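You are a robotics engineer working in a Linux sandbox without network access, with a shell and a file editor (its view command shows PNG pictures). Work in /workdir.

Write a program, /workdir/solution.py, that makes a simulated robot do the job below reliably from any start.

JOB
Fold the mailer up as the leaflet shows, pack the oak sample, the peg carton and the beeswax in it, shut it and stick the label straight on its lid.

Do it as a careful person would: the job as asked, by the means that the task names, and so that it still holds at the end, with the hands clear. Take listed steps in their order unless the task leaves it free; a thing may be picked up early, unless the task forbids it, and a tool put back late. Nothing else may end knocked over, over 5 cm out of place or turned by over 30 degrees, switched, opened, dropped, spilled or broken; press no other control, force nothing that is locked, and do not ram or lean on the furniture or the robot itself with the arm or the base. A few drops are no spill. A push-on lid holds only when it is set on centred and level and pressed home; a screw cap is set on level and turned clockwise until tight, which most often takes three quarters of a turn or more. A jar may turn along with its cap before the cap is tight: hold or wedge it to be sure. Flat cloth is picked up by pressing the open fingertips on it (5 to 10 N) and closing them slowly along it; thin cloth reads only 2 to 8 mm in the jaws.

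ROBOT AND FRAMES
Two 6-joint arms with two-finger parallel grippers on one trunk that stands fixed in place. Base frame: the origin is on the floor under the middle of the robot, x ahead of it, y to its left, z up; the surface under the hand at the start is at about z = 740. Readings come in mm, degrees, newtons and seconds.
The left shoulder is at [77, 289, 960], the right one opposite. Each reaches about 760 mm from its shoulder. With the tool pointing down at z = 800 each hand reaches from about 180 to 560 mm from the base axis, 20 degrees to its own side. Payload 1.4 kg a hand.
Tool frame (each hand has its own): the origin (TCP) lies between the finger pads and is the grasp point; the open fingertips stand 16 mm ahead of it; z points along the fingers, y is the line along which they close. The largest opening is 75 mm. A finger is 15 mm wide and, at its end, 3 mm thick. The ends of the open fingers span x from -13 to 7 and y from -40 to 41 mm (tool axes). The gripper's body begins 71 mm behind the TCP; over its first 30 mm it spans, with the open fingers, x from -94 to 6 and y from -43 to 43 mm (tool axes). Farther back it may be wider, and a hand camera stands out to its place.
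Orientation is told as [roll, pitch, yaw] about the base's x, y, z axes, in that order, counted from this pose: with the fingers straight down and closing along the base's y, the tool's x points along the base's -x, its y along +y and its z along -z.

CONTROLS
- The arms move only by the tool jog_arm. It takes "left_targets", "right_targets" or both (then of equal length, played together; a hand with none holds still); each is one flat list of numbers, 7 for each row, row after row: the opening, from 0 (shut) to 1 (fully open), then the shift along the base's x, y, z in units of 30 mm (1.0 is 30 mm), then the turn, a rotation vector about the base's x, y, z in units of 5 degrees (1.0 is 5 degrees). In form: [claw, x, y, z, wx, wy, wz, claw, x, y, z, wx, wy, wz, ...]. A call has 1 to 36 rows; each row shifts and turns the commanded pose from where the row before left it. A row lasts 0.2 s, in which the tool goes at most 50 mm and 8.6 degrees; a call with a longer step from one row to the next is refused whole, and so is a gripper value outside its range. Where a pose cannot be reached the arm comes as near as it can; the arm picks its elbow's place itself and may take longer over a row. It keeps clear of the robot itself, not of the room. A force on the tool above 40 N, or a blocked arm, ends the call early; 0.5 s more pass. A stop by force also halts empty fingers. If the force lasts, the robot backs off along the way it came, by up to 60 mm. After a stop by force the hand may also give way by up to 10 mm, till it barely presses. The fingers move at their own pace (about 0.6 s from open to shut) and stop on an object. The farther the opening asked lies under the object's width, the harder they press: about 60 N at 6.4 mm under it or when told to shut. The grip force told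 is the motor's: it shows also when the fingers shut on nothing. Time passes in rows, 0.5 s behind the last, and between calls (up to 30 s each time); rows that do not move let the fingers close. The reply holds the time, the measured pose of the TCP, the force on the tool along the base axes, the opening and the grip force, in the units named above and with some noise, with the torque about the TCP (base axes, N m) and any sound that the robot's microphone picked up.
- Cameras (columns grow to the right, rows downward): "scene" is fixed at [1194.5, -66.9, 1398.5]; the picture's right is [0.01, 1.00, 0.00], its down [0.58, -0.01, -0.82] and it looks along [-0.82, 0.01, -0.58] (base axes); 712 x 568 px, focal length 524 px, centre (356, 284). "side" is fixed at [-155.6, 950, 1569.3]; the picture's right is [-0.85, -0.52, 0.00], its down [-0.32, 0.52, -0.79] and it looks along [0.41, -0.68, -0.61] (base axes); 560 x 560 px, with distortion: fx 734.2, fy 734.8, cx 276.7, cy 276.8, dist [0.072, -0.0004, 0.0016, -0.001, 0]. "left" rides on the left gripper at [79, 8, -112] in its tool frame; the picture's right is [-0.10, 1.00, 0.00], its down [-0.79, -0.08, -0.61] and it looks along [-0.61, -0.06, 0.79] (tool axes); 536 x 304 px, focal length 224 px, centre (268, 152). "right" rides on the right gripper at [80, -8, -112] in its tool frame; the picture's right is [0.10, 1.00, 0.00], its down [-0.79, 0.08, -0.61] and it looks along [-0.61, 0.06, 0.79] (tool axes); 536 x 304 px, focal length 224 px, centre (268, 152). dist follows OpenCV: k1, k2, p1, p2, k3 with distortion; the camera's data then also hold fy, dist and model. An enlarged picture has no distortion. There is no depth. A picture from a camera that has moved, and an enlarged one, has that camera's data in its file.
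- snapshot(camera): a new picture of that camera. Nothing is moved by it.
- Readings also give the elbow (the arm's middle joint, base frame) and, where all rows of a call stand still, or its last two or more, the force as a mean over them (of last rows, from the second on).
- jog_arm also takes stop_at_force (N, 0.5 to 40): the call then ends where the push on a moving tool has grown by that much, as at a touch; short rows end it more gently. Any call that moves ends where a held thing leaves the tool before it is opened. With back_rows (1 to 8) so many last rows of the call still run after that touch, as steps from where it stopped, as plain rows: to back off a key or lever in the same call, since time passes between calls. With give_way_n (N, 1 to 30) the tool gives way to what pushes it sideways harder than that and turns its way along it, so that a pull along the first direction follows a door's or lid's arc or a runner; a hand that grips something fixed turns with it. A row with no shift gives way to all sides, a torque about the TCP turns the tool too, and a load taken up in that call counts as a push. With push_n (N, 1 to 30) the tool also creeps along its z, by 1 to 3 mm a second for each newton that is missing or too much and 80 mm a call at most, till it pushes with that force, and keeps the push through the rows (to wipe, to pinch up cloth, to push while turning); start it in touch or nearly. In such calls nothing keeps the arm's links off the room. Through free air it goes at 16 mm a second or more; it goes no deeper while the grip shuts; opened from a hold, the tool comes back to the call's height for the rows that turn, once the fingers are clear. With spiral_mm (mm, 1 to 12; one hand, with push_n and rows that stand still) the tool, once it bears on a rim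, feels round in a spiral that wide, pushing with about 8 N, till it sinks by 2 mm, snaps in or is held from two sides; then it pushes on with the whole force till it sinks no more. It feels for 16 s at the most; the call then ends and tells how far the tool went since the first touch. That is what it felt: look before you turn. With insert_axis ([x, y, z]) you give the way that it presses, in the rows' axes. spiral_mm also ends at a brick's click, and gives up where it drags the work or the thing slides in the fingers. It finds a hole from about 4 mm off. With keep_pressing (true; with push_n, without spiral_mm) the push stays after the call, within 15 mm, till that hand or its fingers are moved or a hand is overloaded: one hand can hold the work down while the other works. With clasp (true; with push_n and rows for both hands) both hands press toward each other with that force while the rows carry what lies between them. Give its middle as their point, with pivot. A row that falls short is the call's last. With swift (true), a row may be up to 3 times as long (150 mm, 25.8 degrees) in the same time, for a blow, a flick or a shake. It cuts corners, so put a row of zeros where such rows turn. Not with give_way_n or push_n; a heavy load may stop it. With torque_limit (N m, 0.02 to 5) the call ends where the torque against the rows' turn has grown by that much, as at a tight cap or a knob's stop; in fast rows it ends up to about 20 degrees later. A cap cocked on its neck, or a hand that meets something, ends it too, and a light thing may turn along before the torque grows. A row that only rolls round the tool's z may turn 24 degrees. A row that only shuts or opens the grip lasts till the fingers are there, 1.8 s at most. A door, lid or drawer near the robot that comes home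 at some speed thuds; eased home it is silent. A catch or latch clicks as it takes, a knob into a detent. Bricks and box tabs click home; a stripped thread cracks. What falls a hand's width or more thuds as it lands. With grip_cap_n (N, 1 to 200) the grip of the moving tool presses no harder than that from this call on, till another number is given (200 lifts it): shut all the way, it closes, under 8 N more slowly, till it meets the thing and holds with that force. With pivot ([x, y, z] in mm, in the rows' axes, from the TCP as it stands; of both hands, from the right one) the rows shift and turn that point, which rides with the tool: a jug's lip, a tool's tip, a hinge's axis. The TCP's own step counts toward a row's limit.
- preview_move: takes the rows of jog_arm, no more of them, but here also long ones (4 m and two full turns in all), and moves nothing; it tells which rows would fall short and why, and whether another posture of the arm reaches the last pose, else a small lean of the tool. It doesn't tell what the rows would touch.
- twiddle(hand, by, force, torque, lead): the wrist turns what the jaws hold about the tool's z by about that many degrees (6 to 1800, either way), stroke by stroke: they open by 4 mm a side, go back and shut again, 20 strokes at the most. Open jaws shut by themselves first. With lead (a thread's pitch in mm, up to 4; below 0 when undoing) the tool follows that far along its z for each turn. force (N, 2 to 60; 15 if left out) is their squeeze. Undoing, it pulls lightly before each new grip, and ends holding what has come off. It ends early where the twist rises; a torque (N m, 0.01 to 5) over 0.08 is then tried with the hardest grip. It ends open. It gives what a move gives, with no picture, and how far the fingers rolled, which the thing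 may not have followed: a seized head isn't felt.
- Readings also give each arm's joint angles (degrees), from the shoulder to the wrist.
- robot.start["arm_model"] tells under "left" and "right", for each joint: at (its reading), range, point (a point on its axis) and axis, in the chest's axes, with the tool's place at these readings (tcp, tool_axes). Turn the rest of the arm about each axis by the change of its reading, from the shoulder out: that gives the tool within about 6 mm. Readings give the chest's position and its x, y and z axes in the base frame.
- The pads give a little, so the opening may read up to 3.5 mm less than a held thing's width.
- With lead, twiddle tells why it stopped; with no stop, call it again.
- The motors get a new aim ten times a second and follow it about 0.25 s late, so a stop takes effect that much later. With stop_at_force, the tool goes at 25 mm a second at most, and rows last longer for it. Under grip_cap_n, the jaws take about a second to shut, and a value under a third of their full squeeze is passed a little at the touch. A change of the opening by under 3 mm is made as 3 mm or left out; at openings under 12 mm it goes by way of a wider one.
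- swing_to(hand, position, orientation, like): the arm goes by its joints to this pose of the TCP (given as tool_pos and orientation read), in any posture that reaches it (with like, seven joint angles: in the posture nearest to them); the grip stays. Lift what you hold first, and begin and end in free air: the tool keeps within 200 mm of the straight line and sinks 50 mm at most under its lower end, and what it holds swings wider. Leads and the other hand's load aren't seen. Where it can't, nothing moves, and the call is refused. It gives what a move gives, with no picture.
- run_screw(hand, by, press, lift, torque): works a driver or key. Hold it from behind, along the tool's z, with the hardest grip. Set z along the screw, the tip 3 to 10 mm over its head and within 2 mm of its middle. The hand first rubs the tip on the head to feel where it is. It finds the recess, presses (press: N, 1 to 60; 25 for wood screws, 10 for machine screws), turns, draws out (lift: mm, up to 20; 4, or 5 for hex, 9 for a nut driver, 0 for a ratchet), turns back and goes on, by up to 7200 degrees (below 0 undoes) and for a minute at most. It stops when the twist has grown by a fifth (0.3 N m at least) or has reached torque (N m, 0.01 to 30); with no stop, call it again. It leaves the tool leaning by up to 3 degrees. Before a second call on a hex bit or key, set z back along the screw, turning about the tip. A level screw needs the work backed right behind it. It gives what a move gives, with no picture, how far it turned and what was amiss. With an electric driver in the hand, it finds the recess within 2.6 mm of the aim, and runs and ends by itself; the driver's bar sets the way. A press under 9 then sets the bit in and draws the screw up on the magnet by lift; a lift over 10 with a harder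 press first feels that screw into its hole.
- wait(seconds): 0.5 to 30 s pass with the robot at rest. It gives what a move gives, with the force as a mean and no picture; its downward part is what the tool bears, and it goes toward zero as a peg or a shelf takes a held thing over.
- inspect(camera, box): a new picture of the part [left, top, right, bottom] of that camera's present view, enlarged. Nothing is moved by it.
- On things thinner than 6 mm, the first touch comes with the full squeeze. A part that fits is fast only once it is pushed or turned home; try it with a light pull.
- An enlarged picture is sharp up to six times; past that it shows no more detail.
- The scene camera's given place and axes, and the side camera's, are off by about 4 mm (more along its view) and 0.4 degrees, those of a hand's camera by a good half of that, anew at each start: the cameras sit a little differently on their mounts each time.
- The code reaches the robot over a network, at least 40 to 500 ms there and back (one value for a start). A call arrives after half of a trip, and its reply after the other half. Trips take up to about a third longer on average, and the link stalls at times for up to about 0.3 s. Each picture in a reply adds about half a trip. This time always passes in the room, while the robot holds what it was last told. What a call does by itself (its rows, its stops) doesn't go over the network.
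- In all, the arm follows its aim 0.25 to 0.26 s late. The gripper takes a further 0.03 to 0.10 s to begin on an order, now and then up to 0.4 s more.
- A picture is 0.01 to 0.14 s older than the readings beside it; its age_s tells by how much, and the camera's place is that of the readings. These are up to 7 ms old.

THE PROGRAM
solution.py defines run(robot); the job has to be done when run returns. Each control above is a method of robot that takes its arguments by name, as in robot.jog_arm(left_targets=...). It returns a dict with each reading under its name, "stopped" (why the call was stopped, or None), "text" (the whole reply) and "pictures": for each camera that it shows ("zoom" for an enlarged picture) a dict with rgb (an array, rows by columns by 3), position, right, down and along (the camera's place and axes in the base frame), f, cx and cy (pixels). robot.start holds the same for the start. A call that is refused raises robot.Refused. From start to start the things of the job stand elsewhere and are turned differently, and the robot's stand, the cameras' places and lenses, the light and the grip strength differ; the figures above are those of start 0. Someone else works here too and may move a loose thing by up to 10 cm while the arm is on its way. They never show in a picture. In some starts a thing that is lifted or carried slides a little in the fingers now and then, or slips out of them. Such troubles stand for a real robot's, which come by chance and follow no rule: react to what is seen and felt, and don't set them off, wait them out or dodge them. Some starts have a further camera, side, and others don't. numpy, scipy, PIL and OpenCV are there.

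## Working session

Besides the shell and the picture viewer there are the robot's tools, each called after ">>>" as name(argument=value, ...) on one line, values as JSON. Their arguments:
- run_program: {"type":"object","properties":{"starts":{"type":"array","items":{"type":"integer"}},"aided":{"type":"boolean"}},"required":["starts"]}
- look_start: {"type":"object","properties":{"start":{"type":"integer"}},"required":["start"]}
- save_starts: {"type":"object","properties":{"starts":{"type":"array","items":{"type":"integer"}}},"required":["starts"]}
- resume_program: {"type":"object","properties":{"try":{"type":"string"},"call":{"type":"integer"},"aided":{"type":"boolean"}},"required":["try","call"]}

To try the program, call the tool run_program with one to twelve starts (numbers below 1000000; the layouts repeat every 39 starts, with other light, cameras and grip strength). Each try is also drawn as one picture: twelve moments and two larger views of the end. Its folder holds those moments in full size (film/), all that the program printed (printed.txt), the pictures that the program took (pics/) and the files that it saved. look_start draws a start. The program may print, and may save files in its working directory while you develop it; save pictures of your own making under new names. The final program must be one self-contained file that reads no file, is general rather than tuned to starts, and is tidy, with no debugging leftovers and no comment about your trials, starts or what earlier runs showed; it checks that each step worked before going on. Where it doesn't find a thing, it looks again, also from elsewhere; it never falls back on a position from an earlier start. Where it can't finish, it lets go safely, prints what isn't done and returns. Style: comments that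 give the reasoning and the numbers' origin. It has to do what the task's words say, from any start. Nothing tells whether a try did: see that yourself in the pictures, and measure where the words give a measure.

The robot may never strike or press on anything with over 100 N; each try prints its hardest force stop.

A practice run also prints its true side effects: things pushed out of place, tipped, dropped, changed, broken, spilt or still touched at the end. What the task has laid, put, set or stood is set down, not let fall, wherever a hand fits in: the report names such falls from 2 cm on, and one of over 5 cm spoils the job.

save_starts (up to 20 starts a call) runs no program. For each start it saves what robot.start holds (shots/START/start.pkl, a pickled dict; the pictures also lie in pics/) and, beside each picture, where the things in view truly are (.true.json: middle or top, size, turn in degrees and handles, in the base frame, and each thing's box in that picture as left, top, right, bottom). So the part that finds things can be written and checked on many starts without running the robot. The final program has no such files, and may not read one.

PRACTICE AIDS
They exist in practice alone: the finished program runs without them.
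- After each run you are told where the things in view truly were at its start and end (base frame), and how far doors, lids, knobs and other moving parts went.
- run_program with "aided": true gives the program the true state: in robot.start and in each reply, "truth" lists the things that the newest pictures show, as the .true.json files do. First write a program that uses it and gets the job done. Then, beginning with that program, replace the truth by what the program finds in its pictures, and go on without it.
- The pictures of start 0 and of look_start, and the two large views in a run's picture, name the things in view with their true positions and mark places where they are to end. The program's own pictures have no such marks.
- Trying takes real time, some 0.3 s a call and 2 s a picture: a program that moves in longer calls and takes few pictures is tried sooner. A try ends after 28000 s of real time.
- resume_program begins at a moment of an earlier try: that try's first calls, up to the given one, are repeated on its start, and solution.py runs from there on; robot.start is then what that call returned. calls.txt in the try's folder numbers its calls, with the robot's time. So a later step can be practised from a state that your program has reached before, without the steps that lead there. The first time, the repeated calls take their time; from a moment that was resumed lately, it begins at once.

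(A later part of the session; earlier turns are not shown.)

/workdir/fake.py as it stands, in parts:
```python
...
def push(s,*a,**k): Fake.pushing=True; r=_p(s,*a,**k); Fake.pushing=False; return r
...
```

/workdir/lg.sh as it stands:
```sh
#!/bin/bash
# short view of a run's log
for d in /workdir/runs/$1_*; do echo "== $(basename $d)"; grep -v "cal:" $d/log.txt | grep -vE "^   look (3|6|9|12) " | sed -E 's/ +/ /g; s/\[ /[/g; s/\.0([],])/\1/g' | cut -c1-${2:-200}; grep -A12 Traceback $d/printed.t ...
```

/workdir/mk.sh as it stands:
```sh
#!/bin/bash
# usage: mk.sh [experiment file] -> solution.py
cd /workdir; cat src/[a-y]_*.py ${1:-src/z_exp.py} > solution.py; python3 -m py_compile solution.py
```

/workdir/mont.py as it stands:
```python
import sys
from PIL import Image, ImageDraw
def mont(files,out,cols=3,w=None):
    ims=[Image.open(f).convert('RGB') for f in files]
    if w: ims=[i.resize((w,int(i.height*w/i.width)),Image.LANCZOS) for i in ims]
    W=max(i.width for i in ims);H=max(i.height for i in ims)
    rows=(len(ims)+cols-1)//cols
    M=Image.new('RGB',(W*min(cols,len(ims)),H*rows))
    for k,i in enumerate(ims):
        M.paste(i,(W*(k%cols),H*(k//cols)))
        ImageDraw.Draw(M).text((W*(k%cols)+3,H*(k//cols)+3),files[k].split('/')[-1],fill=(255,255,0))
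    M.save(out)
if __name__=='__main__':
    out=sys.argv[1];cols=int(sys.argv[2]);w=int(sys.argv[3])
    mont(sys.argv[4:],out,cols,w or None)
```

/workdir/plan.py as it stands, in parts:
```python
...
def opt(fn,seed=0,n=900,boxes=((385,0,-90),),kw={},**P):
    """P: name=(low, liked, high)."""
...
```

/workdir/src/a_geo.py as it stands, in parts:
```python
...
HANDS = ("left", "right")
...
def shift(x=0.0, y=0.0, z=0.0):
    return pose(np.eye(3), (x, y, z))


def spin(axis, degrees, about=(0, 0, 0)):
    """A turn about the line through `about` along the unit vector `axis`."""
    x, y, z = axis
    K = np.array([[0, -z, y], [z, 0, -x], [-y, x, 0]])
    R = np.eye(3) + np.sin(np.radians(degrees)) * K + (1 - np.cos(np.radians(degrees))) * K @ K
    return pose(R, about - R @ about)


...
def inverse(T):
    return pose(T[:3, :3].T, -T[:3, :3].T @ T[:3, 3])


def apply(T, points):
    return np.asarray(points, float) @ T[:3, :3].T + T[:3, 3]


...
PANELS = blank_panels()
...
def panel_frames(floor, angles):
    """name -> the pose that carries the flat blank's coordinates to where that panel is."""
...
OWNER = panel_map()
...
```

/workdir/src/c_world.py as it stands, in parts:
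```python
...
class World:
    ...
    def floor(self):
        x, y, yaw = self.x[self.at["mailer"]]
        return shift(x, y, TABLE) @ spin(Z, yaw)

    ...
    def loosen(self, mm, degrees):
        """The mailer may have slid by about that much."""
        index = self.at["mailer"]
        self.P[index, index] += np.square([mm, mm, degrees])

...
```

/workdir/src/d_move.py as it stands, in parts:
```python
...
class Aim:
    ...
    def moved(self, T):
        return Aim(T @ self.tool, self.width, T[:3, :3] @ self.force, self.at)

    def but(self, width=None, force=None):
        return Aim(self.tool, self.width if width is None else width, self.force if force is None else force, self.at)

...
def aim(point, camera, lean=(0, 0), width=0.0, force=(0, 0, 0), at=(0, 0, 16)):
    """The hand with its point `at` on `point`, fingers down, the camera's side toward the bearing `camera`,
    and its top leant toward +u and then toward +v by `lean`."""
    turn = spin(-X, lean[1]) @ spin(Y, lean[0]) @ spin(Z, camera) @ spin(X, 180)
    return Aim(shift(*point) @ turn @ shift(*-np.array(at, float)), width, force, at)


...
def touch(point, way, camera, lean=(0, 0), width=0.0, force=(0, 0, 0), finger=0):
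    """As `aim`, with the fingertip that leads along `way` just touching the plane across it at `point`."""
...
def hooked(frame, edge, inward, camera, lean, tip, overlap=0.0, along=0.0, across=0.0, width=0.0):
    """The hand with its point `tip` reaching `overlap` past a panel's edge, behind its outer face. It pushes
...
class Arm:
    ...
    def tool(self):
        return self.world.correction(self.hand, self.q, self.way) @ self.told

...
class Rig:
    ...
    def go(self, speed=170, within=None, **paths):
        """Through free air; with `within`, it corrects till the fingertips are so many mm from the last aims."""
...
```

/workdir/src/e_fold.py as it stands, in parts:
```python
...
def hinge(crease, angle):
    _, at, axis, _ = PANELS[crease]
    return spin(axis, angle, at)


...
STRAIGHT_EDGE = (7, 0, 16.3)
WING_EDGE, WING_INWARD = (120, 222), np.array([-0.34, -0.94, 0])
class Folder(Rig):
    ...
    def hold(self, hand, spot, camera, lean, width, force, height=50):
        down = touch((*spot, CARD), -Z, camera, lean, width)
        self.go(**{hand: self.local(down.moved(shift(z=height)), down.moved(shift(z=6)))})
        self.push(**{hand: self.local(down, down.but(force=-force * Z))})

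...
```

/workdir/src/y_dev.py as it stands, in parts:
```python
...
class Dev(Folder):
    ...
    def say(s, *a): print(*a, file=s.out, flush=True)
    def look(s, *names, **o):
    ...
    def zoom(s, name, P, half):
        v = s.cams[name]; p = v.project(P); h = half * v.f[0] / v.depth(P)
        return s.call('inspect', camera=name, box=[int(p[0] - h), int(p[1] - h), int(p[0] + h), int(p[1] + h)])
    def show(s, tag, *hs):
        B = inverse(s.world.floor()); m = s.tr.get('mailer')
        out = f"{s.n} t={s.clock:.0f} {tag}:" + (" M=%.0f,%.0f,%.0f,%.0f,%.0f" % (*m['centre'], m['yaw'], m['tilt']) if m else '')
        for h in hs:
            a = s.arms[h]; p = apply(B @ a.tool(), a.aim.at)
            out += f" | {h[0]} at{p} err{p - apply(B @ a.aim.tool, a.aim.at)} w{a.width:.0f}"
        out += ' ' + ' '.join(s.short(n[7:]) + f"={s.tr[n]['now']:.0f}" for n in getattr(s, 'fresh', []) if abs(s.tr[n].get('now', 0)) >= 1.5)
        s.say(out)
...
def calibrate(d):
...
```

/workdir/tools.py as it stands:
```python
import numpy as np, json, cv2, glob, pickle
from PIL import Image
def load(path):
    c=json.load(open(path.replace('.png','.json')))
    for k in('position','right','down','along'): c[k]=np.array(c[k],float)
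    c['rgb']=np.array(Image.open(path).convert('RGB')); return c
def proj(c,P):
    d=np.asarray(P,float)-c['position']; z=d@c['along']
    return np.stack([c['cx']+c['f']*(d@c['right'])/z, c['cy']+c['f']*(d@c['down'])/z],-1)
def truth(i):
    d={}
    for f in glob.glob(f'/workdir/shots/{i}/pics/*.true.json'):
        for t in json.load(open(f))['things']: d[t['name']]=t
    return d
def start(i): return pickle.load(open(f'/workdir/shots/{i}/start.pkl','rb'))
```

```bash
cd /workdir; cat > src/z_exp.py <<'EOF'
def experiment(d):
    w = d.world; calibrate(d); F = d.local
    N = int(os.environ.get('V') or os.getcwd().split('start')[-1]); V = N // 39
    d.go(right=F(aim((130, 200, 70), -110, (0, -10))), left=F(aim((-40, -10, 70), 180, (-20, 8))))
    d.hold('left', (20, -5), 180, (-22, 0), 50, 25, 30)
    def now(k): return d.tr['mailer ' + k]['now'] if 'mailer ' + k in getattr(d, 'fresh', []) else np.nan
    def st(tag, a):
        arm = d.arms['right']; p = apply(inverse(w.floor() @ hinge('back', a)) @ arm.tool(), STRAIGHT_EDGE)
        return f"{tag}:{(p - (120, 222, 0)) @ WING_INWARD:.0f},{p[2]:.0f} " + '/'.join(f"{now(k):.0f}" for k in ('back wall', 'lid', 'right lid wing')) + ' | '
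    for n, L0, L1 in (((5.5, -11, -18), (8, -8, -8), (8, -8, -2)), ((8, -8, -2), (6, -8, 0), (10, -8, -4)))[V]:
        def wing(a, along=0, across=0): return hooked(hinge('back', a), WING_EDGE, WING_INWARD, -110, (0, np.interp(a, (0, 12, 25, 60), (L0, L1, L1, -25))), STRAIGHT_EDGE, 0, along, across)
        clear = wing(0).moved(shift(*-3 * WING_INWARD))
        d.go(within=1, right=F(clear.moved(shift(z=25)), clear.moved(shift(z=5)))); w.loosen(1, .5); d.look(*HANDS)
        out = f'{n} {L0} {L1}: '
        d.push(30, 1, right=F(clear.but(force=-3 * Z)))
        d.push(30, 1, right=F(wing(0, n, -3))); out += st('edge', 0)
        for a in (3, 6, 9, 12, 16, 22, 30, 45, 60):
            d.push(60, 1, right=F(wing(a, n, min(a / 5, 1.8)))); out += st(a, a)
            if now('back wall') < 1 and a > 5: break
        d.say(out)
        if a == 60: break
        d.push(60, 0, right=F(wing(a, 0, 0), wing(a).moved(shift(*-8 * WING_INWARD))))
    d.zoom('scene', w.floor()[:3, 3], 280); d.show('end')
    d.push(60, 0, right=F(wing(a, 0, 0), wing(25, 0, 0), wing(25).moved(shift(*-25 * WING_INWARD)))); d.say(st('rest', 25))
EOF
./mk.sh; V=15 python3 fake.py 15; V=54 python3 fake.py 15
```

```text
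start 15 cpu 0.7 40 t=39 end: M=338,-95,741,-10
start 15 cpu 0.7 40 t=40 end: M=338,-95,741,-10
```

>>> run_program(starts=[15,54], aided=true)

```text
start 15: the program ran to its end; ended at 65 s after 54 calls; force stops 0; side effects: care box is still touched; picture: runs/025_start15/film.png
truly, at the start (base frame, mm): mailer middle [338.0, -95.0, 741.0], turned -109.0 degrees; oak sample middle [497.0, 258.0, 748.0], turned -14.0 degrees; mailer inside top [342.0, -97.0, 743.0], turned -109.0 degrees; peg carton middle [363.0, 281.0, 748.0], turned 0.0 degrees; beeswax middle [386.0, 187.0, 748.0], turned -5.0 degrees; label middle [460.0, -405.0, 815.0], turned -112.0 degrees; mailer left front ear middle [289.0, 45.0, 741.0], turned to -0.0 degrees (shut 90.0, open 0.0); mailer left wall top middle [392.0, 61.0, 741.0], turned to 0.0 degrees (shut 90.0, open 0.0); mailer left inner wall middle [404.0, 97.0, 741.0], turned to 0.0 degrees (shut 90.0, open 0.0); mailer left outer wall middle [380.0, 26.0, 741.0], turned to -0.0 degrees (shut 90.0, open 0.0); mailer right outer wall middle [296.0, -216.0, 741.0], turned to -0.0 degrees (shut 90.0, open 0.0); mailer front wall middle [250.0, -65.0, 741.0], turned to 0.0 degrees (shut 90.0, open 0.0); mailer right front ear middle [213.0, -175.0, 741.0], turned to -0.0 degrees (shut 90.0, open 0.0); mailer back wall middle [427.0, -126.0, 741.0], turned to -0.0 degrees (shut 90.0, open 0.0); mailer right wall top middle [284.0, -252.0, 741.0], turned to 0.0 degrees (shut 90.0, open 0.0); mailer right back ear middle [387.0, -235.0, 741.0], turned to 0.0 degrees (shut 90.0, open 0.0)
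truly, at the end (base frame, mm): mailer middle [338.0, -95.0, 741.0], turned -109.0 degrees; oak sample middle [497.0, 258.0, 748.0], turned -14.0 degrees; mailer inside top [342.0, -97.0, 743.0], turned -109.0 degrees; peg carton middle [363.0, 281.0, 748.0], turned 0.0 degrees; beeswax middle [386.0, 187.0, 748.0], turned -5.0 degrees; label middle [460.0, -405.0, 815.0], turned -112.0 degrees; mailer front wall middle [250.0, -65.0, 742.0], turned to 0.0 degrees (shut 90.0, open 0.0); mailer right lid wing middle [478.0, -258.0, 742.0], turned to 0.9 degrees (shut 90.0, open 0.0); mailer back wall middle [426.0, -126.0, 742.0], turned to 0.1 degrees (shut 90.0, open 0.0); mailer right outer wall middle [296.0, -216.0, 742.0], turned to 0.0 degrees (shut 90.0, open 0.0); label feeder middle [490.0, -417.0, 777.0], turned -112.0 degrees; mailer right front ear middle [213.0, -175.0, 742.0], turned to 0.0 degrees (shut 90.0, open 0.0); mailer left outer wall middle [380.0, 26.0, 742.0], turned to 0.0 degrees (shut 90.0, open 0.0); mailer right back ear middle [387.0, -235.0, 742.0], turned to 0.0 degrees (shut 90.0, open 0.0); mailer right wall top middle [284.0, -252.0, 742.0], turned to -0.0 degrees (shut 90.0, open 0.0); mailer left front ear middle [289.0, 45.0, 742.0], turned to 0.0 degrees (shut 90.0, open 0.0)
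truly, parts that move: mailer left front ear turns from 90 (shut) to 0 (open) degrees: -0 at the start, -0 to -0 on the way, 0 at the end; mailer left wall top turns from 90 (shut) to 0 (open) degrees: 0 at the start, 0 to 0 on the way, 0 at the end; mailer left inner wall turns from 90 (shut) to 0 (open) degrees: 0 at the start, 0 to 0 on the way, 0 at the end; mailer left outer wall turns from 90 (shut) to 0 (open) degrees: -0 at the start, -0 to -0 on the way, 0 at the end; mailer right outer wall turns from 90 (shut) to 0 (open) degrees: -0 at the start, -0 to -0 on the way, 0 at the end; mailer front wall turns from 90 (shut) to 0 (open) degrees: 0 at the start, 0 to 0 on the way, 0 at the end; mailer right front ear turns from 90 (shut) to 0 (open) degrees: -0 at the start, -0 to -0 on the way, 0 at the end; mailer back wall turns from 90 (shut) to 0 (open) degrees: -0 at the start, -0 to 9.2 on the way, 0.1 at the end

start 54: the program ran to its end; ended at 70 s after 45 calls; force stops 0; side effects: care box is still touched; picture: runs/025_start54/film.png
truly, at the start (base frame, mm): mailer middle [338.0, -95.0, 741.0], turned -109.0 degrees; oak sample middle [497.0, 258.0, 748.0], turned -14.0 degrees; mailer inside top [342.0, -97.0, 743.0], turned -109.0 degrees; peg carton middle [363.0, 281.0, 748.0], turned 0.0 degrees; beeswax middle [386.0, 187.0, 748.0], turned -5.0 degrees; label middle [460.0, -405.0, 815.0], turned -112.0 degrees; mailer front wall middle [250.0, -65.0, 741.0], turned to 0.0 degrees (shut 90.0, open 0.0); mailer right front ear middle [213.0, -175.0, 741.0], turned to -0.0 degrees (shut 90.0, open 0.0); mailer right outer wall middle [296.0, -216.0, 741.0], turned to -0.0 degrees (shut 90.0, open 0.0); mailer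 left front ear middle [289.0, 45.0, 741.0], turned to -0.0 degrees (shut 90.0, open 0.0); mailer left outer wall middle [380.0, 26.0, 741.0], turned to -0.0 degrees (shut 90.0, open 0.0); mailer right wall top middle [284.0, -252.0, 741.0], turned to 0.0 degrees (shut 90.0, open 0.0); mailer back wall middle [427.0, -126.0, 741.0], turned to -0.0 degrees (shut 90.0, open 0.0); mailer right back ear middle [387.0, -235.0, 741.0], turned to 0.0 degrees (shut 90.0, open 0.0); mailer right inner wall middle [272.0, -287.0, 741.0], turned to 0.0 degrees (shut 90.0, open 0.0); mailer left wall top middle [392.0, 61.0, 741.0], turned to 0.0 degrees (shut 90.0, open 0.0)
truly, at the end (base frame, mm): mailer middle [338.0, -95.0, 741.0], turned -109.0 degrees; oak sample middle [497.0, 258.0, 748.0], turned -14.0 degrees; mailer inside top [341.0, -96.0, 743.0], turned -109.0 degrees; peg carton middle [363.0, 281.0, 748.0], turned 0.0 degrees; beeswax middle [386.0, 187.0, 748.0], turned -5.0 degrees; label middle [460.0, -405.0, 815.0], turned -112.0 degrees; mailer front wall middle [250.0, -64.0, 742.0], turned to 0.0 degrees (shut 90.0, open 0.0); mailer right lid wing middle [478.0, -258.0, 742.0], turned to 1.0 degrees (shut 90.0, open 0.0); mailer back wall middle [426.0, -126.0, 742.0], turned to 0.0 degrees (shut 90.0, open 0.0); mailer right outer wall middle [296.0, -216.0, 742.0], turned to 0.0 degrees (shut 90.0, open 0.0); label feeder middle [490.0, -417.0, 777.0], turned -112.0 degrees; mailer right front ear middle [212.0, -175.0, 742.0], turned to 0.0 degrees (shut 90.0, open 0.0); mailer left outer wall middle [380.0, 26.0, 742.0], turned to 0.0 degrees (shut 90.0, open 0.0); mailer right back ear middle [387.0, -235.0, 742.0], turned to 0.0 degrees (shut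 90.0, open 0.0); mailer right wall top middle [283.0, -252.0, 742.0], turned to -0.0 degrees (shut 90.0, open 0.0); mailer left front ear middle [289.0, 45.0, 742.0], turned to 0.0 degrees (shut 90.0, open 0.0)
truly, parts that move: mailer front wall turns from 90 (shut) to 0 (open) degrees: 0 at the start, 0 to 0 on the way, 0 at the end; mailer right front ear turns from 90 (shut) to 0 (open) degrees: -0 at the start, -0 to -0 on the way, 0 at the end; mailer right outer wall turns from 90 (shut) to 0 (open) degrees: -0 at the start, -0 to -0 on the way, 0 at the end; mailer left front ear turns from 90 (shut) to 0 (open) degrees: -0 at the start, -0 to -0 on the way, 0 at the end; mailer left outer wall turns from 90 (shut) to 0 (open) degrees: -0 at the start, -0 to -0 on the way, 0 at the end; mailer right wall top turns from 90 (shut) to 0 (open) degrees: 0 at the start, 0 to 0 on the way, -0 at the end; mailer back wall turns from 90 (shut) to 0 (open) degrees: -0 at the start, -0 to 1.8 on the way, 0 at the end; mailer right back ear turns from 90 (shut) to 0 (open) degrees: 0 at the start, 0 to 0 on the way, 0 at the end
```

```bash
cd /workdir; ./lg.sh 025 400
```

```text
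== 025_start15
 look 21 lr 110/186 d [0.2 -0.6 0.2] 
5.5 -11 -18: edge:3,1 0/0/-0 | 3:3,-4 1/1/0 | 6:4,-1 3/3/1 | 9:4,0 5/5/2 | 12:4,1 7/6/3 | 16:4,-1 9/8/4 | 22:46,5 0/-1/1 | 
 look 36 lr 107/184 d [-0.1 -0.2 0.1] 
8 -8 -8: edge:4,1 0/-1/1 | 3:4,-1 1/1/2 | 6:5,1 3/3/3 | 9:52,12 0/-0/1 | 
 look 47 lr 108/185 d [0. -0.5 -0.1] 
8 -8 -2: edge:5,1 0/-0/1 | 3:6,1 1/2/2 | 6:48,8 0/-0/1 | 
53 t=62 end: M=338,-95,741,-109,0 
rest:-23,-10 0/nan/1 | 
== 025_start54
 look 21 lr 102/202 d [0.7 -0.6 0.1] 
8 -8 -2: edge:6,-0 0/-0/-0 | 3:7,2 2/2/2 | 6:51,9 0/-0/1 | 
 look 30 lr 106/205 d [-0.1 -0.5 0.2] 
6 -8 0: edge:5,0 0/-0/1 | 3:6,1 2/2/3 | 6:38,7 0/-0/1 | 
 look 38 lr 108/206 d [0. -0.1 0. ] 
10 -8 -4: edge:7,0 0/0/0 | 3:8,2 2/2/2 | 6:61,15 0/-0/1 | 
44 t=66 end: M=338,-95,741,-109,0 
rest:-22,-11 0/nan/1 | 
```

```bash
cd /workdir; cat > src/z_exp.py <<'EOF'
def experiment(d):
    w = d.world; calibrate(d); F = d.local
    N = int(os.environ.get('V') or os.getcwd().split('start')[-1]); V = N // 39
    d.go(right=F(aim((130, 200, 70), -110, (0, -10))), left=F(aim((-40, -10, 70), 180, (-20, 8))))
    d.hold('left', (-10, -5), 180, (-22, 0), 50, 25, 30)
    def now(k): return d.tr['mailer ' + k]['now'] if 'mailer ' + k in getattr(d, 'fresh', []) else np.nan
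    def st(tag):
        ang = {'back': now('back wall'), 'lid': now('lid'), 'right wing': now('right lid wing')}
        fr = panel_frames(w.floor(), {k: np.nan_to_num(v) for k, v in ang.items()})['right wing']
        arm = d.arms['right']; p = apply(inverse(fr) @ arm.tool(), arm.aim.at)
        return f"{tag}:{(p - (120, 222, 0)) @ WING_INWARD:.0f},{p[2]:.1f} " + '/'.join(f"{v:.0f}" for v in ang.values()) + ' | '
    def at_edge(a, spot, yaw, over, roll, tip, along, across, width):
        fr = hinge('back', a); E = shift(*apply(fr, (*spot, 0))) @ spin(Z, -110)
        h = aim((0, 0, 0), yaw, (over, roll), width, at=tip).moved(E)
        return h.but(force=fr[:3, :3] @ (along * WING_INWARD + across * Z))
    for n, o in (((5.5, 12), (5.5, 18), (4, 12)), ((3.5, 9), (3, 12), (4.5, 12)))[V % 2]:
        if V % 2 == 0:
            def wing(a, along=0, across=0): return at_edge(a, WING_EDGE, 0, min(o + 1.1 * a, 42), 0, STRAIGHT_EDGE, along, across, 0)
            first = wing
        else:
            W = 36; A, B = (7, -W / 2 - 2, 16.3), (7, W / 2 + 2, 6); SA, SB = (132, 217.8), (94, 231.5)
            def first(a, along=0, across=0): return at_edge(a, SA, -7, o + a, np.interp(a, (0, 2, 6), (2, 0, -15)), A, along, across, W)
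            def wing(a, along=0, across=0): return at_edge(a, SB, 7, np.interp(a, (6, 20, 60), (o + 6, 12, 25)), -15, B, along, across, W)
        clear = first(0).moved(shift(*-3 * WING_INWARD))
        d.go(within=1, right=F(clear.moved(shift(z=25)), clear.moved(shift(z=5)))); w.loosen(1, .5); d.look(*HANDS)
        out = f'{n} {o}: '
        d.push(30, 1, right=F(clear.but(force=-3 * Z)))
        d.push(30, 1, right=F(first(0, n, -3))); out += st('edge')
        d.push(25, 1, right=F(first(2, n, .4), first(6, n, 1))); out += st(6)
        if V % 2:
            d.push(25, 1, right=F(wing(6, n, 1))); out += st('switch'); n = 6
        for a in (12, 18, 25, 40, 60):
            d.push(25 if a < 30 else 60, 1, right=F(wing(a, n, 1.5))); out += st(a)
            if now('back wall') < 1: break
        d.say(out)
        if a == 60: break
        d.push(60, 0, right=F(wing(a, 0, 0), wing(a).moved(shift(*-8 * WING_INWARD))))
    d.zoom('scene', w.floor()[:3, 3], 280); d.show('end')
    d.push(60, 0, right=F(wing(a, 0, 0), wing(25, 0, 0), wing(25).moved(shift(*-25 * WING_INWARD)))); d.say(st('rest'))
EOF
./mk.sh; V=15 python3 fake.py 15; V=54 python3 fake.py 15
```

```text
start 15 cpu 0.8 40 t=43 end: M=338,-95,741,-10
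start 15 cpu 1.0 43 t=57 end: M=338,-95,741,-10
```

>>> run_program(starts=[15,54], aided=true)

```text
start 15: the program ran to its end; ended at 41 s after 29 calls; force stops 0; side effects: care box is still touched; picture: runs/026_start15/film.png
truly, at the start (base frame, mm): mailer middle [338.0, -95.0, 741.0], turned -109.0 degrees; oak sample middle [497.0, 258.0, 748.0], turned -14.0 degrees; mailer inside top [342.0, -97.0, 743.0], turned -109.0 degrees; peg carton middle [363.0, 281.0, 748.0], turned 0.0 degrees; beeswax middle [386.0, 187.0, 748.0], turned -5.0 degrees; label middle [460.0, -405.0, 815.0], turned -112.0 degrees; mailer left front ear middle [289.0, 45.0, 741.0], turned to -0.0 degrees (shut 90.0, open 0.0); mailer left wall top middle [392.0, 61.0, 741.0], turned to 0.0 degrees (shut 90.0, open 0.0); mailer left inner wall middle [404.0, 97.0, 741.0], turned to 0.0 degrees (shut 90.0, open 0.0); mailer left outer wall middle [380.0, 26.0, 741.0], turned to -0.0 degrees (shut 90.0, open 0.0); mailer right outer wall middle [296.0, -216.0, 741.0], turned to -0.0 degrees (shut 90.0, open 0.0); mailer front wall middle [250.0, -65.0, 741.0], turned to 0.0 degrees (shut 90.0, open 0.0); mailer right front ear middle [213.0, -175.0, 741.0], turned to -0.0 degrees (shut 90.0, open 0.0); mailer back wall middle [427.0, -126.0, 741.0], turned to -0.0 degrees (shut 90.0, open 0.0); mailer right wall top middle [284.0, -252.0, 741.0], turned to 0.0 degrees (shut 90.0, open 0.0); mailer right back ear middle [387.0, -235.0, 741.0], turned to 0.0 degrees (shut 90.0, open 0.0)
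truly, at the end (base frame, mm): mailer middle [338.0, -95.0, 741.0], turned -109.0 degrees; oak sample middle [497.0, 258.0, 748.0], turned -14.0 degrees; mailer inside top [342.0, -97.0, 743.0], turned -109.0 degrees; peg carton middle [363.0, 281.0, 748.0], turned 0.0 degrees; beeswax middle [386.0, 187.0, 748.0], turned -5.0 degrees; label middle [460.0, -405.0, 815.0], turned -112.0 degrees; mailer right lid wing middle [478.0, -258.0, 747.0], turned to 0.6 degrees (shut 90.0, open 0.0); mailer front wall middle [250.0, -65.0, 742.0], turned to 0.0 degrees (shut 90.0, open 0.0); mailer back wall middle [426.0, -126.0, 743.0], turned to 2.7 degrees (shut 90.0, open 0.0); mailer left outer wall middle [380.0, 26.0, 742.0], turned to 0.0 degrees (shut 90.0, open 0.0); mailer left front ear middle [289.0, 45.0, 742.0], turned to 0.0 degrees (shut 90.0, open 0.0); label feeder middle [490.0, -417.0, 777.0], turned -112.0 degrees; mailer left back ear middle [463.0, -16.0, 743.0], turned to -0.0 degrees (shut 90.0, open 0.0); mailer right outer wall middle [296.0, -216.0, 741.0], turned to 0.0 degrees (shut 90.0, open 0.0); mailer left wall top middle [392.0, 61.0, 742.0], turned to -0.0 degrees (shut 90.0, open 0.0); mailer lid middle [513.0, -156.0, 746.0], turned to -1.1 degrees (shut 90.0, open 0.0)
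truly, parts that move: mailer left front ear turns from 90 (shut) to 0 (open) degrees: -0 at the start, -0 to -0 on the way, 0 at the end; mailer left wall top turns from 90 (shut) to 0 (open) degrees: 0 at the start, 0 to 0 on the way, -0 at the end; mailer left inner wall turns from 90 (shut) to 0 (open) degrees: 0 at the start, 0 to 0 on the way, 0 at the end; mailer left outer wall turns from 90 (shut) to 0 (open) degrees: -0 at the start, -0 to -0 on the way, 0 at the end; mailer right outer wall turns from 90 (shut) to 0 (open) degrees: -0 at the start, -0 to -0 on the way, 0 at the end; mailer front wall turns from 90 (shut) to 0 (open) degrees: 0 at the start, 0 to 0 on the way, 0 at the end; mailer right front ear turns from 90 (shut) to 0 (open) degrees: -0 at the start, -0 to -0 on the way, 0 at the end; mailer back wall turns from 90 (shut) to 0 (open) degrees: -0 at the start, -0 to 13.5 on the way, 2.7 at the end

start 54: the program ran to its end; ended at 60 s after 32 calls; force stops 0; side effects: care box is still touched; picture: runs/026_start54/film.png
truly, at the start (base frame, mm): mailer middle [338.0, -95.0, 741.0], turned -109.0 degrees; oak sample middle [497.0, 258.0, 748.0], turned -14.0 degrees; mailer inside top [342.0, -97.0, 743.0], turned -109.0 degrees; peg carton middle [363.0, 281.0, 748.0], turned 0.0 degrees; beeswax middle [386.0, 187.0, 748.0], turned -5.0 degrees; label middle [460.0, -405.0, 815.0], turned -112.0 degrees; mailer front wall middle [250.0, -65.0, 741.0], turned to 0.0 degrees (shut 90.0, open 0.0); mailer right front ear middle [213.0, -175.0, 741.0], turned to -0.0 degrees (shut 90.0, open 0.0); mailer right outer wall middle [296.0, -216.0, 741.0], turned to -0.0 degrees (shut 90.0, open 0.0);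 mailer left front ear middle [289.0, 45.0, 741.0], turned to -0.0 degrees (shut 90.0, open 0.0); mailer left outer wall middle [380.0, 26.0, 741.0], turned to -0.0 degrees (shut 90.0, open 0.0); mailer right wall top middle [284.0, -252.0, 741.0], turned to 0.0 degrees (shut 90.0, open 0.0); mailer back wall middle [427.0, -126.0, 741.0], turned to -0.0 degrees (shut 90.0, open 0.0); mailer right back ear middle [387.0, -235.0, 741.0], turned to 0.0 degrees (shut 90.0, open 0.0); mailer right inner wall middle [272.0, -287.0, 741.0], turned to 0.0 degrees (shut 90.0, open 0.0); mailer left wall top middle [392.0, 61.0, 741.0], turned to 0.0 degrees (shut 90.0, open 0.0)
truly, at the end (base frame, mm): mailer middle [338.0, -95.0, 741.0], turned -109.0 degrees; oak sample middle [497.0, 258.0, 748.0], turned -14.0 degrees; mailer inside top [342.0, -97.0, 743.0], turned -109.0 degrees; peg carton middle [363.0, 281.0, 748.0], turned 0.0 degrees; beeswax middle [386.0, 187.0, 748.0], turned -5.0 degrees; label middle [460.0, -405.0, 815.0], turned -112.0 degrees; mailer right lid wing middle [475.0, -257.0, 769.0], turned to 1.1 degrees (shut 90.0, open 0.0); mailer front wall middle [250.0, -65.0, 742.0], turned to 0.0 degrees (shut 90.0, open 0.0); mailer back wall middle [426.0, -126.0, 749.0], turned to 13.3 degrees (shut 90.0, open 0.0); mailer left outer wall middle [380.0, 26.0, 741.0], turned to 0.0 degrees (shut 90.0, open 0.0); mailer tuck flap middle [592.0, -183.0, 785.0], turned to -1.0 degrees (shut 90.0, open 0.0); mailer left front ear middle [289.0, 45.0, 742.0], turned to 0.0 degrees (shut 90.0, open 0.0); mailer left back ear middle [462.0, -15.0, 749.0], turned to -0.0 degrees (shut 90.0, open 0.0); label feeder middle [490.0, -417.0, 777.0], turned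 -112.0 degrees; mailer lid middle [510.0, -155.0, 769.0], turned to -2.0 degrees (shut 90.0, open 0.0); mailer right outer wall middle [296.0, -216.0, 741.0], turned to 0.0 degrees (shut 90.0, open 0.0)
truly, parts that move: mailer front wall turns from 90 (shut) to 0 (open) degrees: 0 at the start, 0 to 0 on the way, 0 at the end; mailer right front ear turns from 90 (shut) to 0 (open) degrees: -0 at the start, -0 to -0 on the way, -0 at the end; mailer right outer wall turns from 90 (shut) to 0 (open) degrees: -0 at the start, -0 to -0 on the way, 0 at the end; mailer left front ear turns from 90 (shut) to 0 (open) degrees: -0 at the start, -0 to -0 on the way, 0 at the end; mailer left outer wall turns from 90 (shut) to 0 (open) degrees: -0 at the start, -0 to -0 on the way, 0 at the end; mailer right wall top turns from 90 (shut) to 0 (open) degrees: 0 at the start, 0 to 0 on the way, 0 at the end; mailer back wall turns from 90 (shut) to 0 (open) degrees: -0 at the start, -0 to 47.3 on the way, 13.3 at the end; mailer right back ear turns from 90 (shut) to 0 (open) degrees: 0 at the start, 0 to 0 on the way, -0 at the end
```

```bash
cd /workdir; ./lg.sh 026 400
```

```text
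== 026_start15
 look 19 lr 110/196 d [0.2 -0.6 0.2] 
5.5 12: edge:3,0.9 0/-0/-0 | 6:3,2.0 2/2/2 | 12:3,2.5 6/6/4 | 18:2,2.2 10/9/7 | 25:1,2.1 14/13/10 | 40:65,76.5 3/-1/1 | 60:100,114.4 3/nan/1 | 
28 t=37 end: M=338,-95,741,-109,0 bw=3
rest:-13,61.7 3/-1/1 | 
== 026_start54
 look 21 lr 109/211 d [0.6 -0.5 0.1] 
3.5 9: edge:4,0.0 0/-0/-0 | 6:3,1.3 3/2/5 | switch:4,4.5 3/2/3 | 12:5,5.7 6/5/5 | 18:5,6.4 10/8/5 | 25:3,6.6 14/11/6 | 40:2,7.0 28/14/7 | 60:-0,8.9 47/12/8 | 
31 t=55 end: M=338,-95,741,-109,0 rlw=8 bw=47 tf=-5 li=12
rest:-21,31.9 13/-2/1 | 
```

```bash
cd /workdir
ls shots/6/pics shots/12/pics shots/11/pics; python3 mont.py tmp/m.png 2 700 shots/6/pics/000_scene.png $(ls shots/{6,12,11,24,5}/pics/000_side.png 2>/dev/null | head -1) shots/20/pics/000_scene.png shots/14/pics/000_scene.png
```

```text
shots/11/pics:
000_left.json
000_left.png
000_left.true.json
000_right.json
000_right.png
000_right.true.json
000_scene.json
000_scene.png
000_scene.true.json
000_side.json
000_side.png
000_side.true.json

shots/12/pics:
000_left.json
000_left.png
000_left.true.json
000_right.json
000_right.png
000_right.true.json
000_scene.json
000_scene.png
000_scene.true.json
000_side.json
000_side.png
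000_side.true.json

shots/6/pics:
000_left.json
000_left.png
000_left.true.json
000_right.json
000_right.png
000_right.true.json
000_scene.json
000_scene.png
000_scene.true.json
000_side.json
000_side.png
000_side.true.json
```

View /workdir/tmp/m.png

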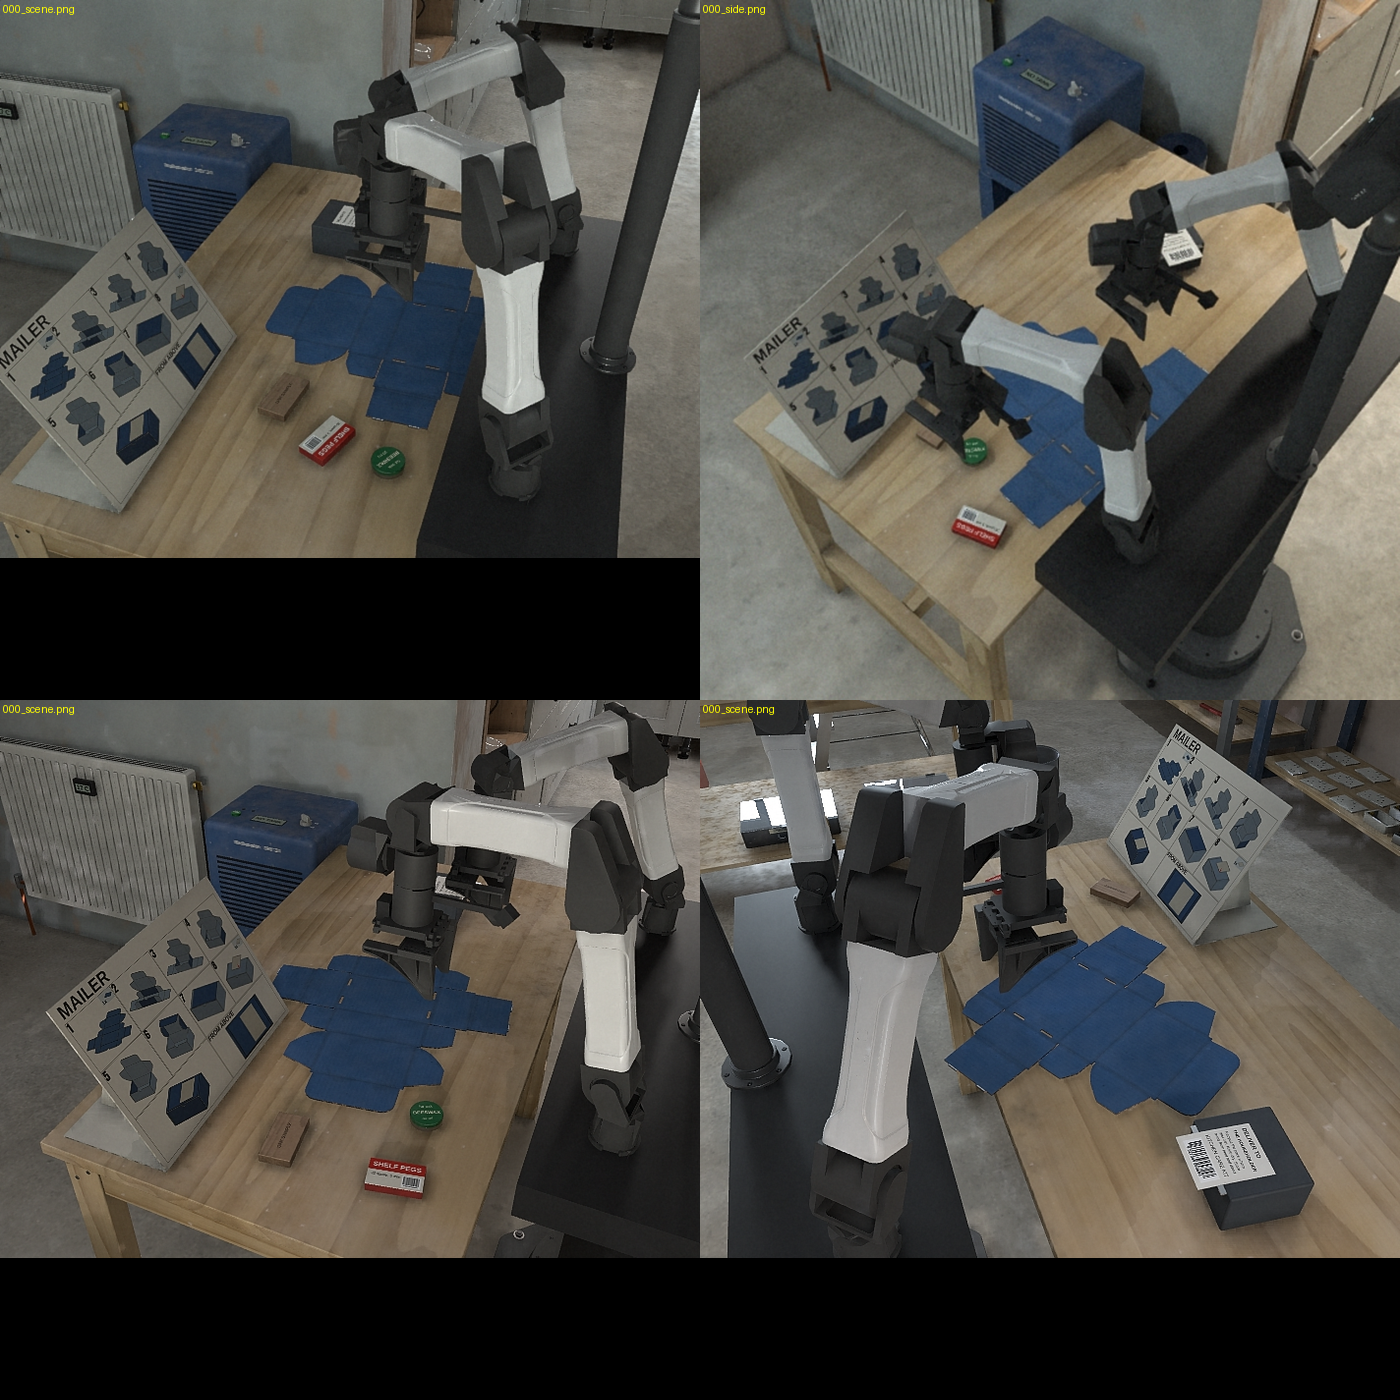

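```bash
cd /workdir; cat tools.py dv.py; cat > t11.py <<'EOF'
from dv import *
from tools import truth
import glob,json
def allt(i):
    d={}
    for f in glob.glob(f'shots/{i}/pics/*.true.json'):
        j=json.load(open(f)); 
        for t in (j if isinstance(j,list) else j['things']): d[t['name']]=t
    return d
def rect(c,yaw,a,b): return apply(shift(c[0],c[1],0)@spin(Z,yaw),[(x,y,0) for x in np.linspace(-a/2,a/2,9) for y in np.linspace(-b/2,b/2,9)])
D=cv2.distanceTransform(((OWNER==0)|(np.arange(640)[:,None]-320>250)).astype(np.uint8),cv2.DIST_L2,5)
for i in range(39):
    t=truth(i); P=[]
    for n,a,b in(('oak sample',95,52),('peg carton',85,50),('beeswax',50,50)):
        if n in t: P.append(rect(t[n]['centre'],t[n]['yaw'],a,b))
    l=t['label']; f=apply(shift(*l['centre'])@spin(Z,l['yaw']),(0,32,0)); P.append(rect(f,l['yaw'],120,118)); P=np.vstack(P)
    out=f"{i:2} {t['mailer']['centre'][0]:.0f},{t['mailer']['centre'][1]:.0f},{t['mailer']['yaw']:.0f} n={len(P)//81} feeder {f[0]:.0f},{f[1]:.0f} |"
    for x,yaw in((345,-90),(380,-90),(380,-105)):
        ok=[]
        for y in range(-200,141,10):
            p=apply(inverse(shift(x,y,0)@spin(Z,yaw)),P); ij=np.clip(p[:,:2]+320,0,639).astype(int)
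            if D[ij[:,1],ij[:,0]].min()>10: ok.append(y)
        out+=f"  {min(ok)}..{max(ok)}" if ok else '  none'
    print(out)
EOF
python3 t11.py
```

```text
import numpy as np, json, cv2, glob, pickle
from PIL import Image
def load(path):
    c=json.load(open(path.replace('.png','.json')))
    for k in('position','right','down','along'): c[k]=np.array(c[k],float)
    c['rgb']=np.array(Image.open(path).convert('RGB')); return c
def proj(c,P):
    d=np.asarray(P,float)-c['position']; z=d@c['along']
    return np.stack([c['cx']+c['f']*(d@c['right'])/z, c['cy']+c['f']*(d@c['down'])/z],-1)
def truth(i):
    d={}
    for f in glob.glob(f'/workdir/shots/{i}/pics/*.true.json'):
        for t in json.load(open(f))['things']: d[t['name']]=t
    return d
def start(i): return pickle.load(open(f'/workdir/shots/{i}/start.pkl','rb'))
import sys,pickle,glob,json,time
from PIL import Image
for f in sorted(glob.glob('/workdir/src/[a-x]_*.py')): exec(compile(open(f).read(),f,'exec'))
np.set_printoptions(precision=2,suppress=True,linewidth=200)
from tools import truth,start
def draw(w,v,reach=2,k=1.5):
    e,J,m,f=w.misses(v,reach)
    im=cv2.resize(v.rgb.clip(0,255).astype(np.uint8),None,fx=k,fy=k,interpolation=cv2.INTER_CUBIC)
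    for p,ok,b,mm in zip(e.pixels,f,e.bare,m):
        cv2.circle(im,tuple(np.round(((p+.5)*k-.5)*8).astype(int)),10,((0,255,0) if b else (0,255,255)) if ok and abs(mm)<1.2 else (255,0,0),-1,cv2.LINE_AA,3)
    return im
def sheet(ims,cols,name='/workdir/tmp/m.png'):
    h=max(i.shape[0] for i in ims); w=max(i.shape[1] for i in ims)
    S=np.zeros((h*(-(-len(ims)//cols)),w*cols,3),np.uint8)
    for k,i in enumerate(ims): S[k//cols*h:k//cols*h+i.shape[0],k%cols*w:k%cols*w+i.shape[1]]=i
    Image.fromarray(S).save(name)
 0 351,-181,-100 n=4 feeder 468,-466 |  -190..-170  none  -200..-170
 1 437,38,-90 n=4 feeder 388,-309 |  none  none  30..80
 2 402,-41,-139 n=4 feeder 500,-398 |  -160..-100  -110..-100  -120..-30
 3 456,-129,-101 n=4 feeder 271,-298 |  none  none  none
 4 412,-100,-81 n=4 feeder 349,-473 |  -150..-60  -150..-30  -150..-90
 5 271,93,-94 n=4 feeder 425,-263 |  70..110  70..110  30..90
 6 274,-94,-88 n=4 feeder 518,-347 |  -130..-80  none  none
 7 366,-20,-87 n=4 feeder 425,-332 |  -20..70  -20..70  -20..70
 8 326,70,-84 n=4 feeder 382,-340 |  -20..10  -20..0  -20..0
 9 403,6,-109 n=4 feeder 532,-322 |  -100..-60  -100..-60  -50..-20
10 374,-68,-106 n=4 feeder 511,-488 |  -200..-100  -200..-100  -200..-30
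11 263,101,-96 n=4 feeder 447,-329 |  -40..50  0..20  -70..20
12 261,-35,-93 n=4 feeder 411,-457 |  -150..-50  -140..-140  -140..-130
13 428,-89,-120 n=4 feeder 418,-503 |  -200..-110  -190..-140  -200..-130
14 433,96,-151 n=4 feeder 520,-316 |  -100..-10  -90..-10  -50..20
15 338,-95,-109 n=4 feeder 490,-417 |  -180..-90  -130..-90  -160..-90
16 424,-99,-89 n=4 feeder 316,-400 |  -90..20  -90..0  -80..-70
17 422,64,-92 n=4 feeder 603,-297 |  -90..110  -60..100  -50..110
18 303,-104,-81 n=4 feeder 541,-373 |  none  -140..-140  none
19 357,22,-91 n=4 feeder 585,-291 |  -80..60  -70..20  -30..50
20 511,-18,8 n=4 feeder 519,-369 |  -150..-20  -150..-20  -100..30
21 364,-29,-107 n=4 feeder 458,-385 |  -110..0  -50..0  -120..60
22 420,-109,-68 n=4 feeder 624,-375 |  -200..-50  -150..-70  -150..-60
23 463,-32,-33 n=4 feeder 358,-335 |  none  none  none
24 277,-68,-83 n=4 feeder 452,-383 |  none  none  none
25 405,-4,-104 n=4 feeder 295,-351 |  -30..-10  -30..50  -30..60
26 348,-21,-84 n=4 feeder 506,-242 |  -20..20  none  none
27 291,48,-113 n=4 feeder 410,-251 |  none  none  none
28 347,0,-96 n=4 feeder 507,-384 |  -160..-80  -160..0  -120..-10
29 325,-38,-94 n=4 feeder 286,-432 |  -120..-30  -130..-30  -130..-30
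30 274,74,-98 n=4 feeder 446,-267 |  30..90  70..90  -10..80
31 394,48,-79 n=4 feeder 302,-306 |  0..70  0..110  10..120
32 353,-7,-92 n=4 feeder 391,-337 |  -20..30  -20..20  none
33 329,106,-94 n=4 feeder 497,-236 |  -10..130  60..140  40..90
34 366,63,-76 n=4 feeder 376,-374 |  -60..110  -50..110  -60..70
35 443,48,-108 n=4 feeder 582,-346 |  -130..-10  -110..-10  -90..0
36 357,104,-159 n=4 feeder 326,-347 |  -30..0  -40..50  -30..60
37 343,-45,-116 n=4 feeder 298,-379 |  -60..50  -70..50  -70..60
38 430,-116,-97 n=4 feeder 522,-472 |  -200..20  -200..-40  -200..0
```

```bash
cd /workdir
cat > t12.py <<'EOF'
from plan import *
BX=[(380,-30,-90),(380,80,-90)]
def hinge(c,a): _,at,ax,_=PANELS[c]; return spin(ax,a,at)
def at_edge(fr, spot, cam, lean, tip, width): return aim(apply(fr,(*spot,0)),cam,lean,width,at=tip)
import sys
which=sys.argv[1]
if 'a' in which:  # raise back, phase 3
    def f(hv,hl,hl2,c1,lu,lv):
        st=[]
        for a in (20,40,60,80):
            s=(a-20)/60
            st.append((dict(left=touch((-10,hv,3),-Z,180,(hl,hl2),36),right=at_edge(hinge('back',a),(96,231),-103+s*(c1+103),(-18+s*(lu+18),-8+s*(lv+8)),(7,20,6),36)),{'back':a-8,'lid':12}))
        return st
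    opt(f,n=300,boxes=[(275,-70,-90),(275,90,-95),(320,0,-100)],kw=dict(free=25),hv=(-45,-10,0),hl=(-35,-20,0),hl2=(-15,0,15),c1=(-130,-103,-80),lu=(-10,5,30),lv=(-45,-25,-10))
if 'b' in which:  # overfold back
    def f(c0,u0,v0,c1,u1,v1,c2,u2,v2,hl,hv):
        st=[]
        for a in (28,60,95,130,172):
            g=lambda *x:np.interp(a,(28,95,172),x)
            st.append((dict(left=touch((-203,0,3),-Z,180,(hl,hv),75),right=hooked(hinge('back',a),(110,225.5),np.array([-.34,-.94,0]),g(c0,c1,c2),(g(u0,u1,u2),g(v0,v1,v2)),(7,0,16.3),14)),{'back':a}))
        return st
    opt(f,n=400,boxes=BX,kw=dict(free=25),c0=(-130,-105,-80),u0=(0,10,30),v0=(-45,-18,-5),c1=(-130,-105,-80),u1=(0,10,30),v1=(-20,-3,10),c2=(-130,-105,-60),u2=(0,5,30),v2=(-15,0,15),hl=(-40,-25,0),hv=(-15,0,15))
if 'c' in which:  # front start: pinch right wing, lift
    def f(hu,hv,hl,hl2,hc,cam,lu,lv0,lv1,pu):
        st=[]
        for a in (0,30,62):
            lv=lv0+(lv1-lv0)*a/62; back=90-lv-a
            fl=spin(X,a,(0,-59,1.5)); fr=panel_frames(fl,{'back':back,'front':a})
            B=inverse(fl); edge=214.5+(141-pu)*.363
            r=aim(apply(fr['right wing'],(pu,edge-20,1.5)),cam,(lu,lv),3)
            st.append((dict(left=touch((hu,hv,3),-Z,hc,(hl,hl2),0),right=r),{'back':back,'front':a},fl))
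        return st
    import plan
    _pf=plan.panel_frames
    def g(**k):
        st=f(**k); out=[]
        for h,a,fl in st: out.append((h,dict(a,_fl=fl)))
        return out
    plan.panel_frames=lambda B,a:_pf(B@a.get('_fl',np.eye(4)),a)
    opt(g,n=400,boxes=BX,kw=dict(free=25),hu=(-60,-30,20),hv=(-118,-105,-80),hl=(-40,-20,0),hl2=(-20,0,10),hc=(180,180,181),cam=(0,0,1),lu=(5,20,40),lv0=(-5,0,5),lv1=(-25,0,20),pu=(100,115,130))
if 'd' in which:  # front overfold
    def f(u,c0,u0,v0,c1,u1,v1,c2,u2,v2):
        st=[]
        for a in (28,60,95,130,170):
            g=lambda *x:np.interp(a,(28,95,170),x)
            st.append((dict(left=touch((-203,0,3),-Z,180,(-25,0),75),right=hooked(hinge('front',a),(u,-127.5),Y,g(c0,c1,c2),(g(u0,u1,u2),g(v0,v1,v2)),(0,0,16.3),14)),{'back':86,'front':a}))
        return st
    opt(f,n=400,boxes=BX,kw=dict(free=22),u=(25,35,70),c0=(-20,0,20),u0=(0,5,30),v0=(-30,-15,0),c1=(-20,0,20),u1=(0,5,30),v1=(-30,-15,0),c2=(-20,0,20),u2=(0,5,30),v2=(-30,-15,0))
EOF
python3 t12.py ab > tmp/o1 & python3 t12.py cd; wait; cat tmp/o1
```

```text
cost 0.05 hu=-33 hv=-111 hl=-21 hl2=-0 hc=180 cam=0 lu=33 lv0=-1 lv1=5 pu=127
   (380, -30, -90) r card 4 (1.3) #1 finger[  4.   0. -10.] right wing; r joint 10 (1.3) #2 j4=78
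   (380, 80, -90) r card 4 (1.3) #1 finger[  4.   0. -10.] right wing
cost 0.01 u=36 c0=-1 u0=3 v0=-10 c1=-1 u1=6 v1=-14 c2=0 u2=7 v2=-14
   (380, -30, -90) r bar 35 (1.2) #0 w4
   (380, 80, -90) r bar 36 (1.3) #0 palm
cost 51.62 hv=-12 hl=-26 hl2=-1 c1=-104 lu=10 lv=-27
   (275, -70, -90) gap 42 (1.2) #1 w4-palm
   (275, 90, -95) r joint -89 (-11.2) #0 j3=-67; l bar 34 (1.2) #0 w4
   (320, 0, -100) r joint 6 (0.8) #0 j4=82
cost 0.01 c0=-102 u0=10 v0=-25 c1=-105 u1=11 v1=-7 c2=-103 u2=6 v2=-0 hl=-31 hv=-3
   (380, -30, -90) clear
   (380, 80, -90) clear
```

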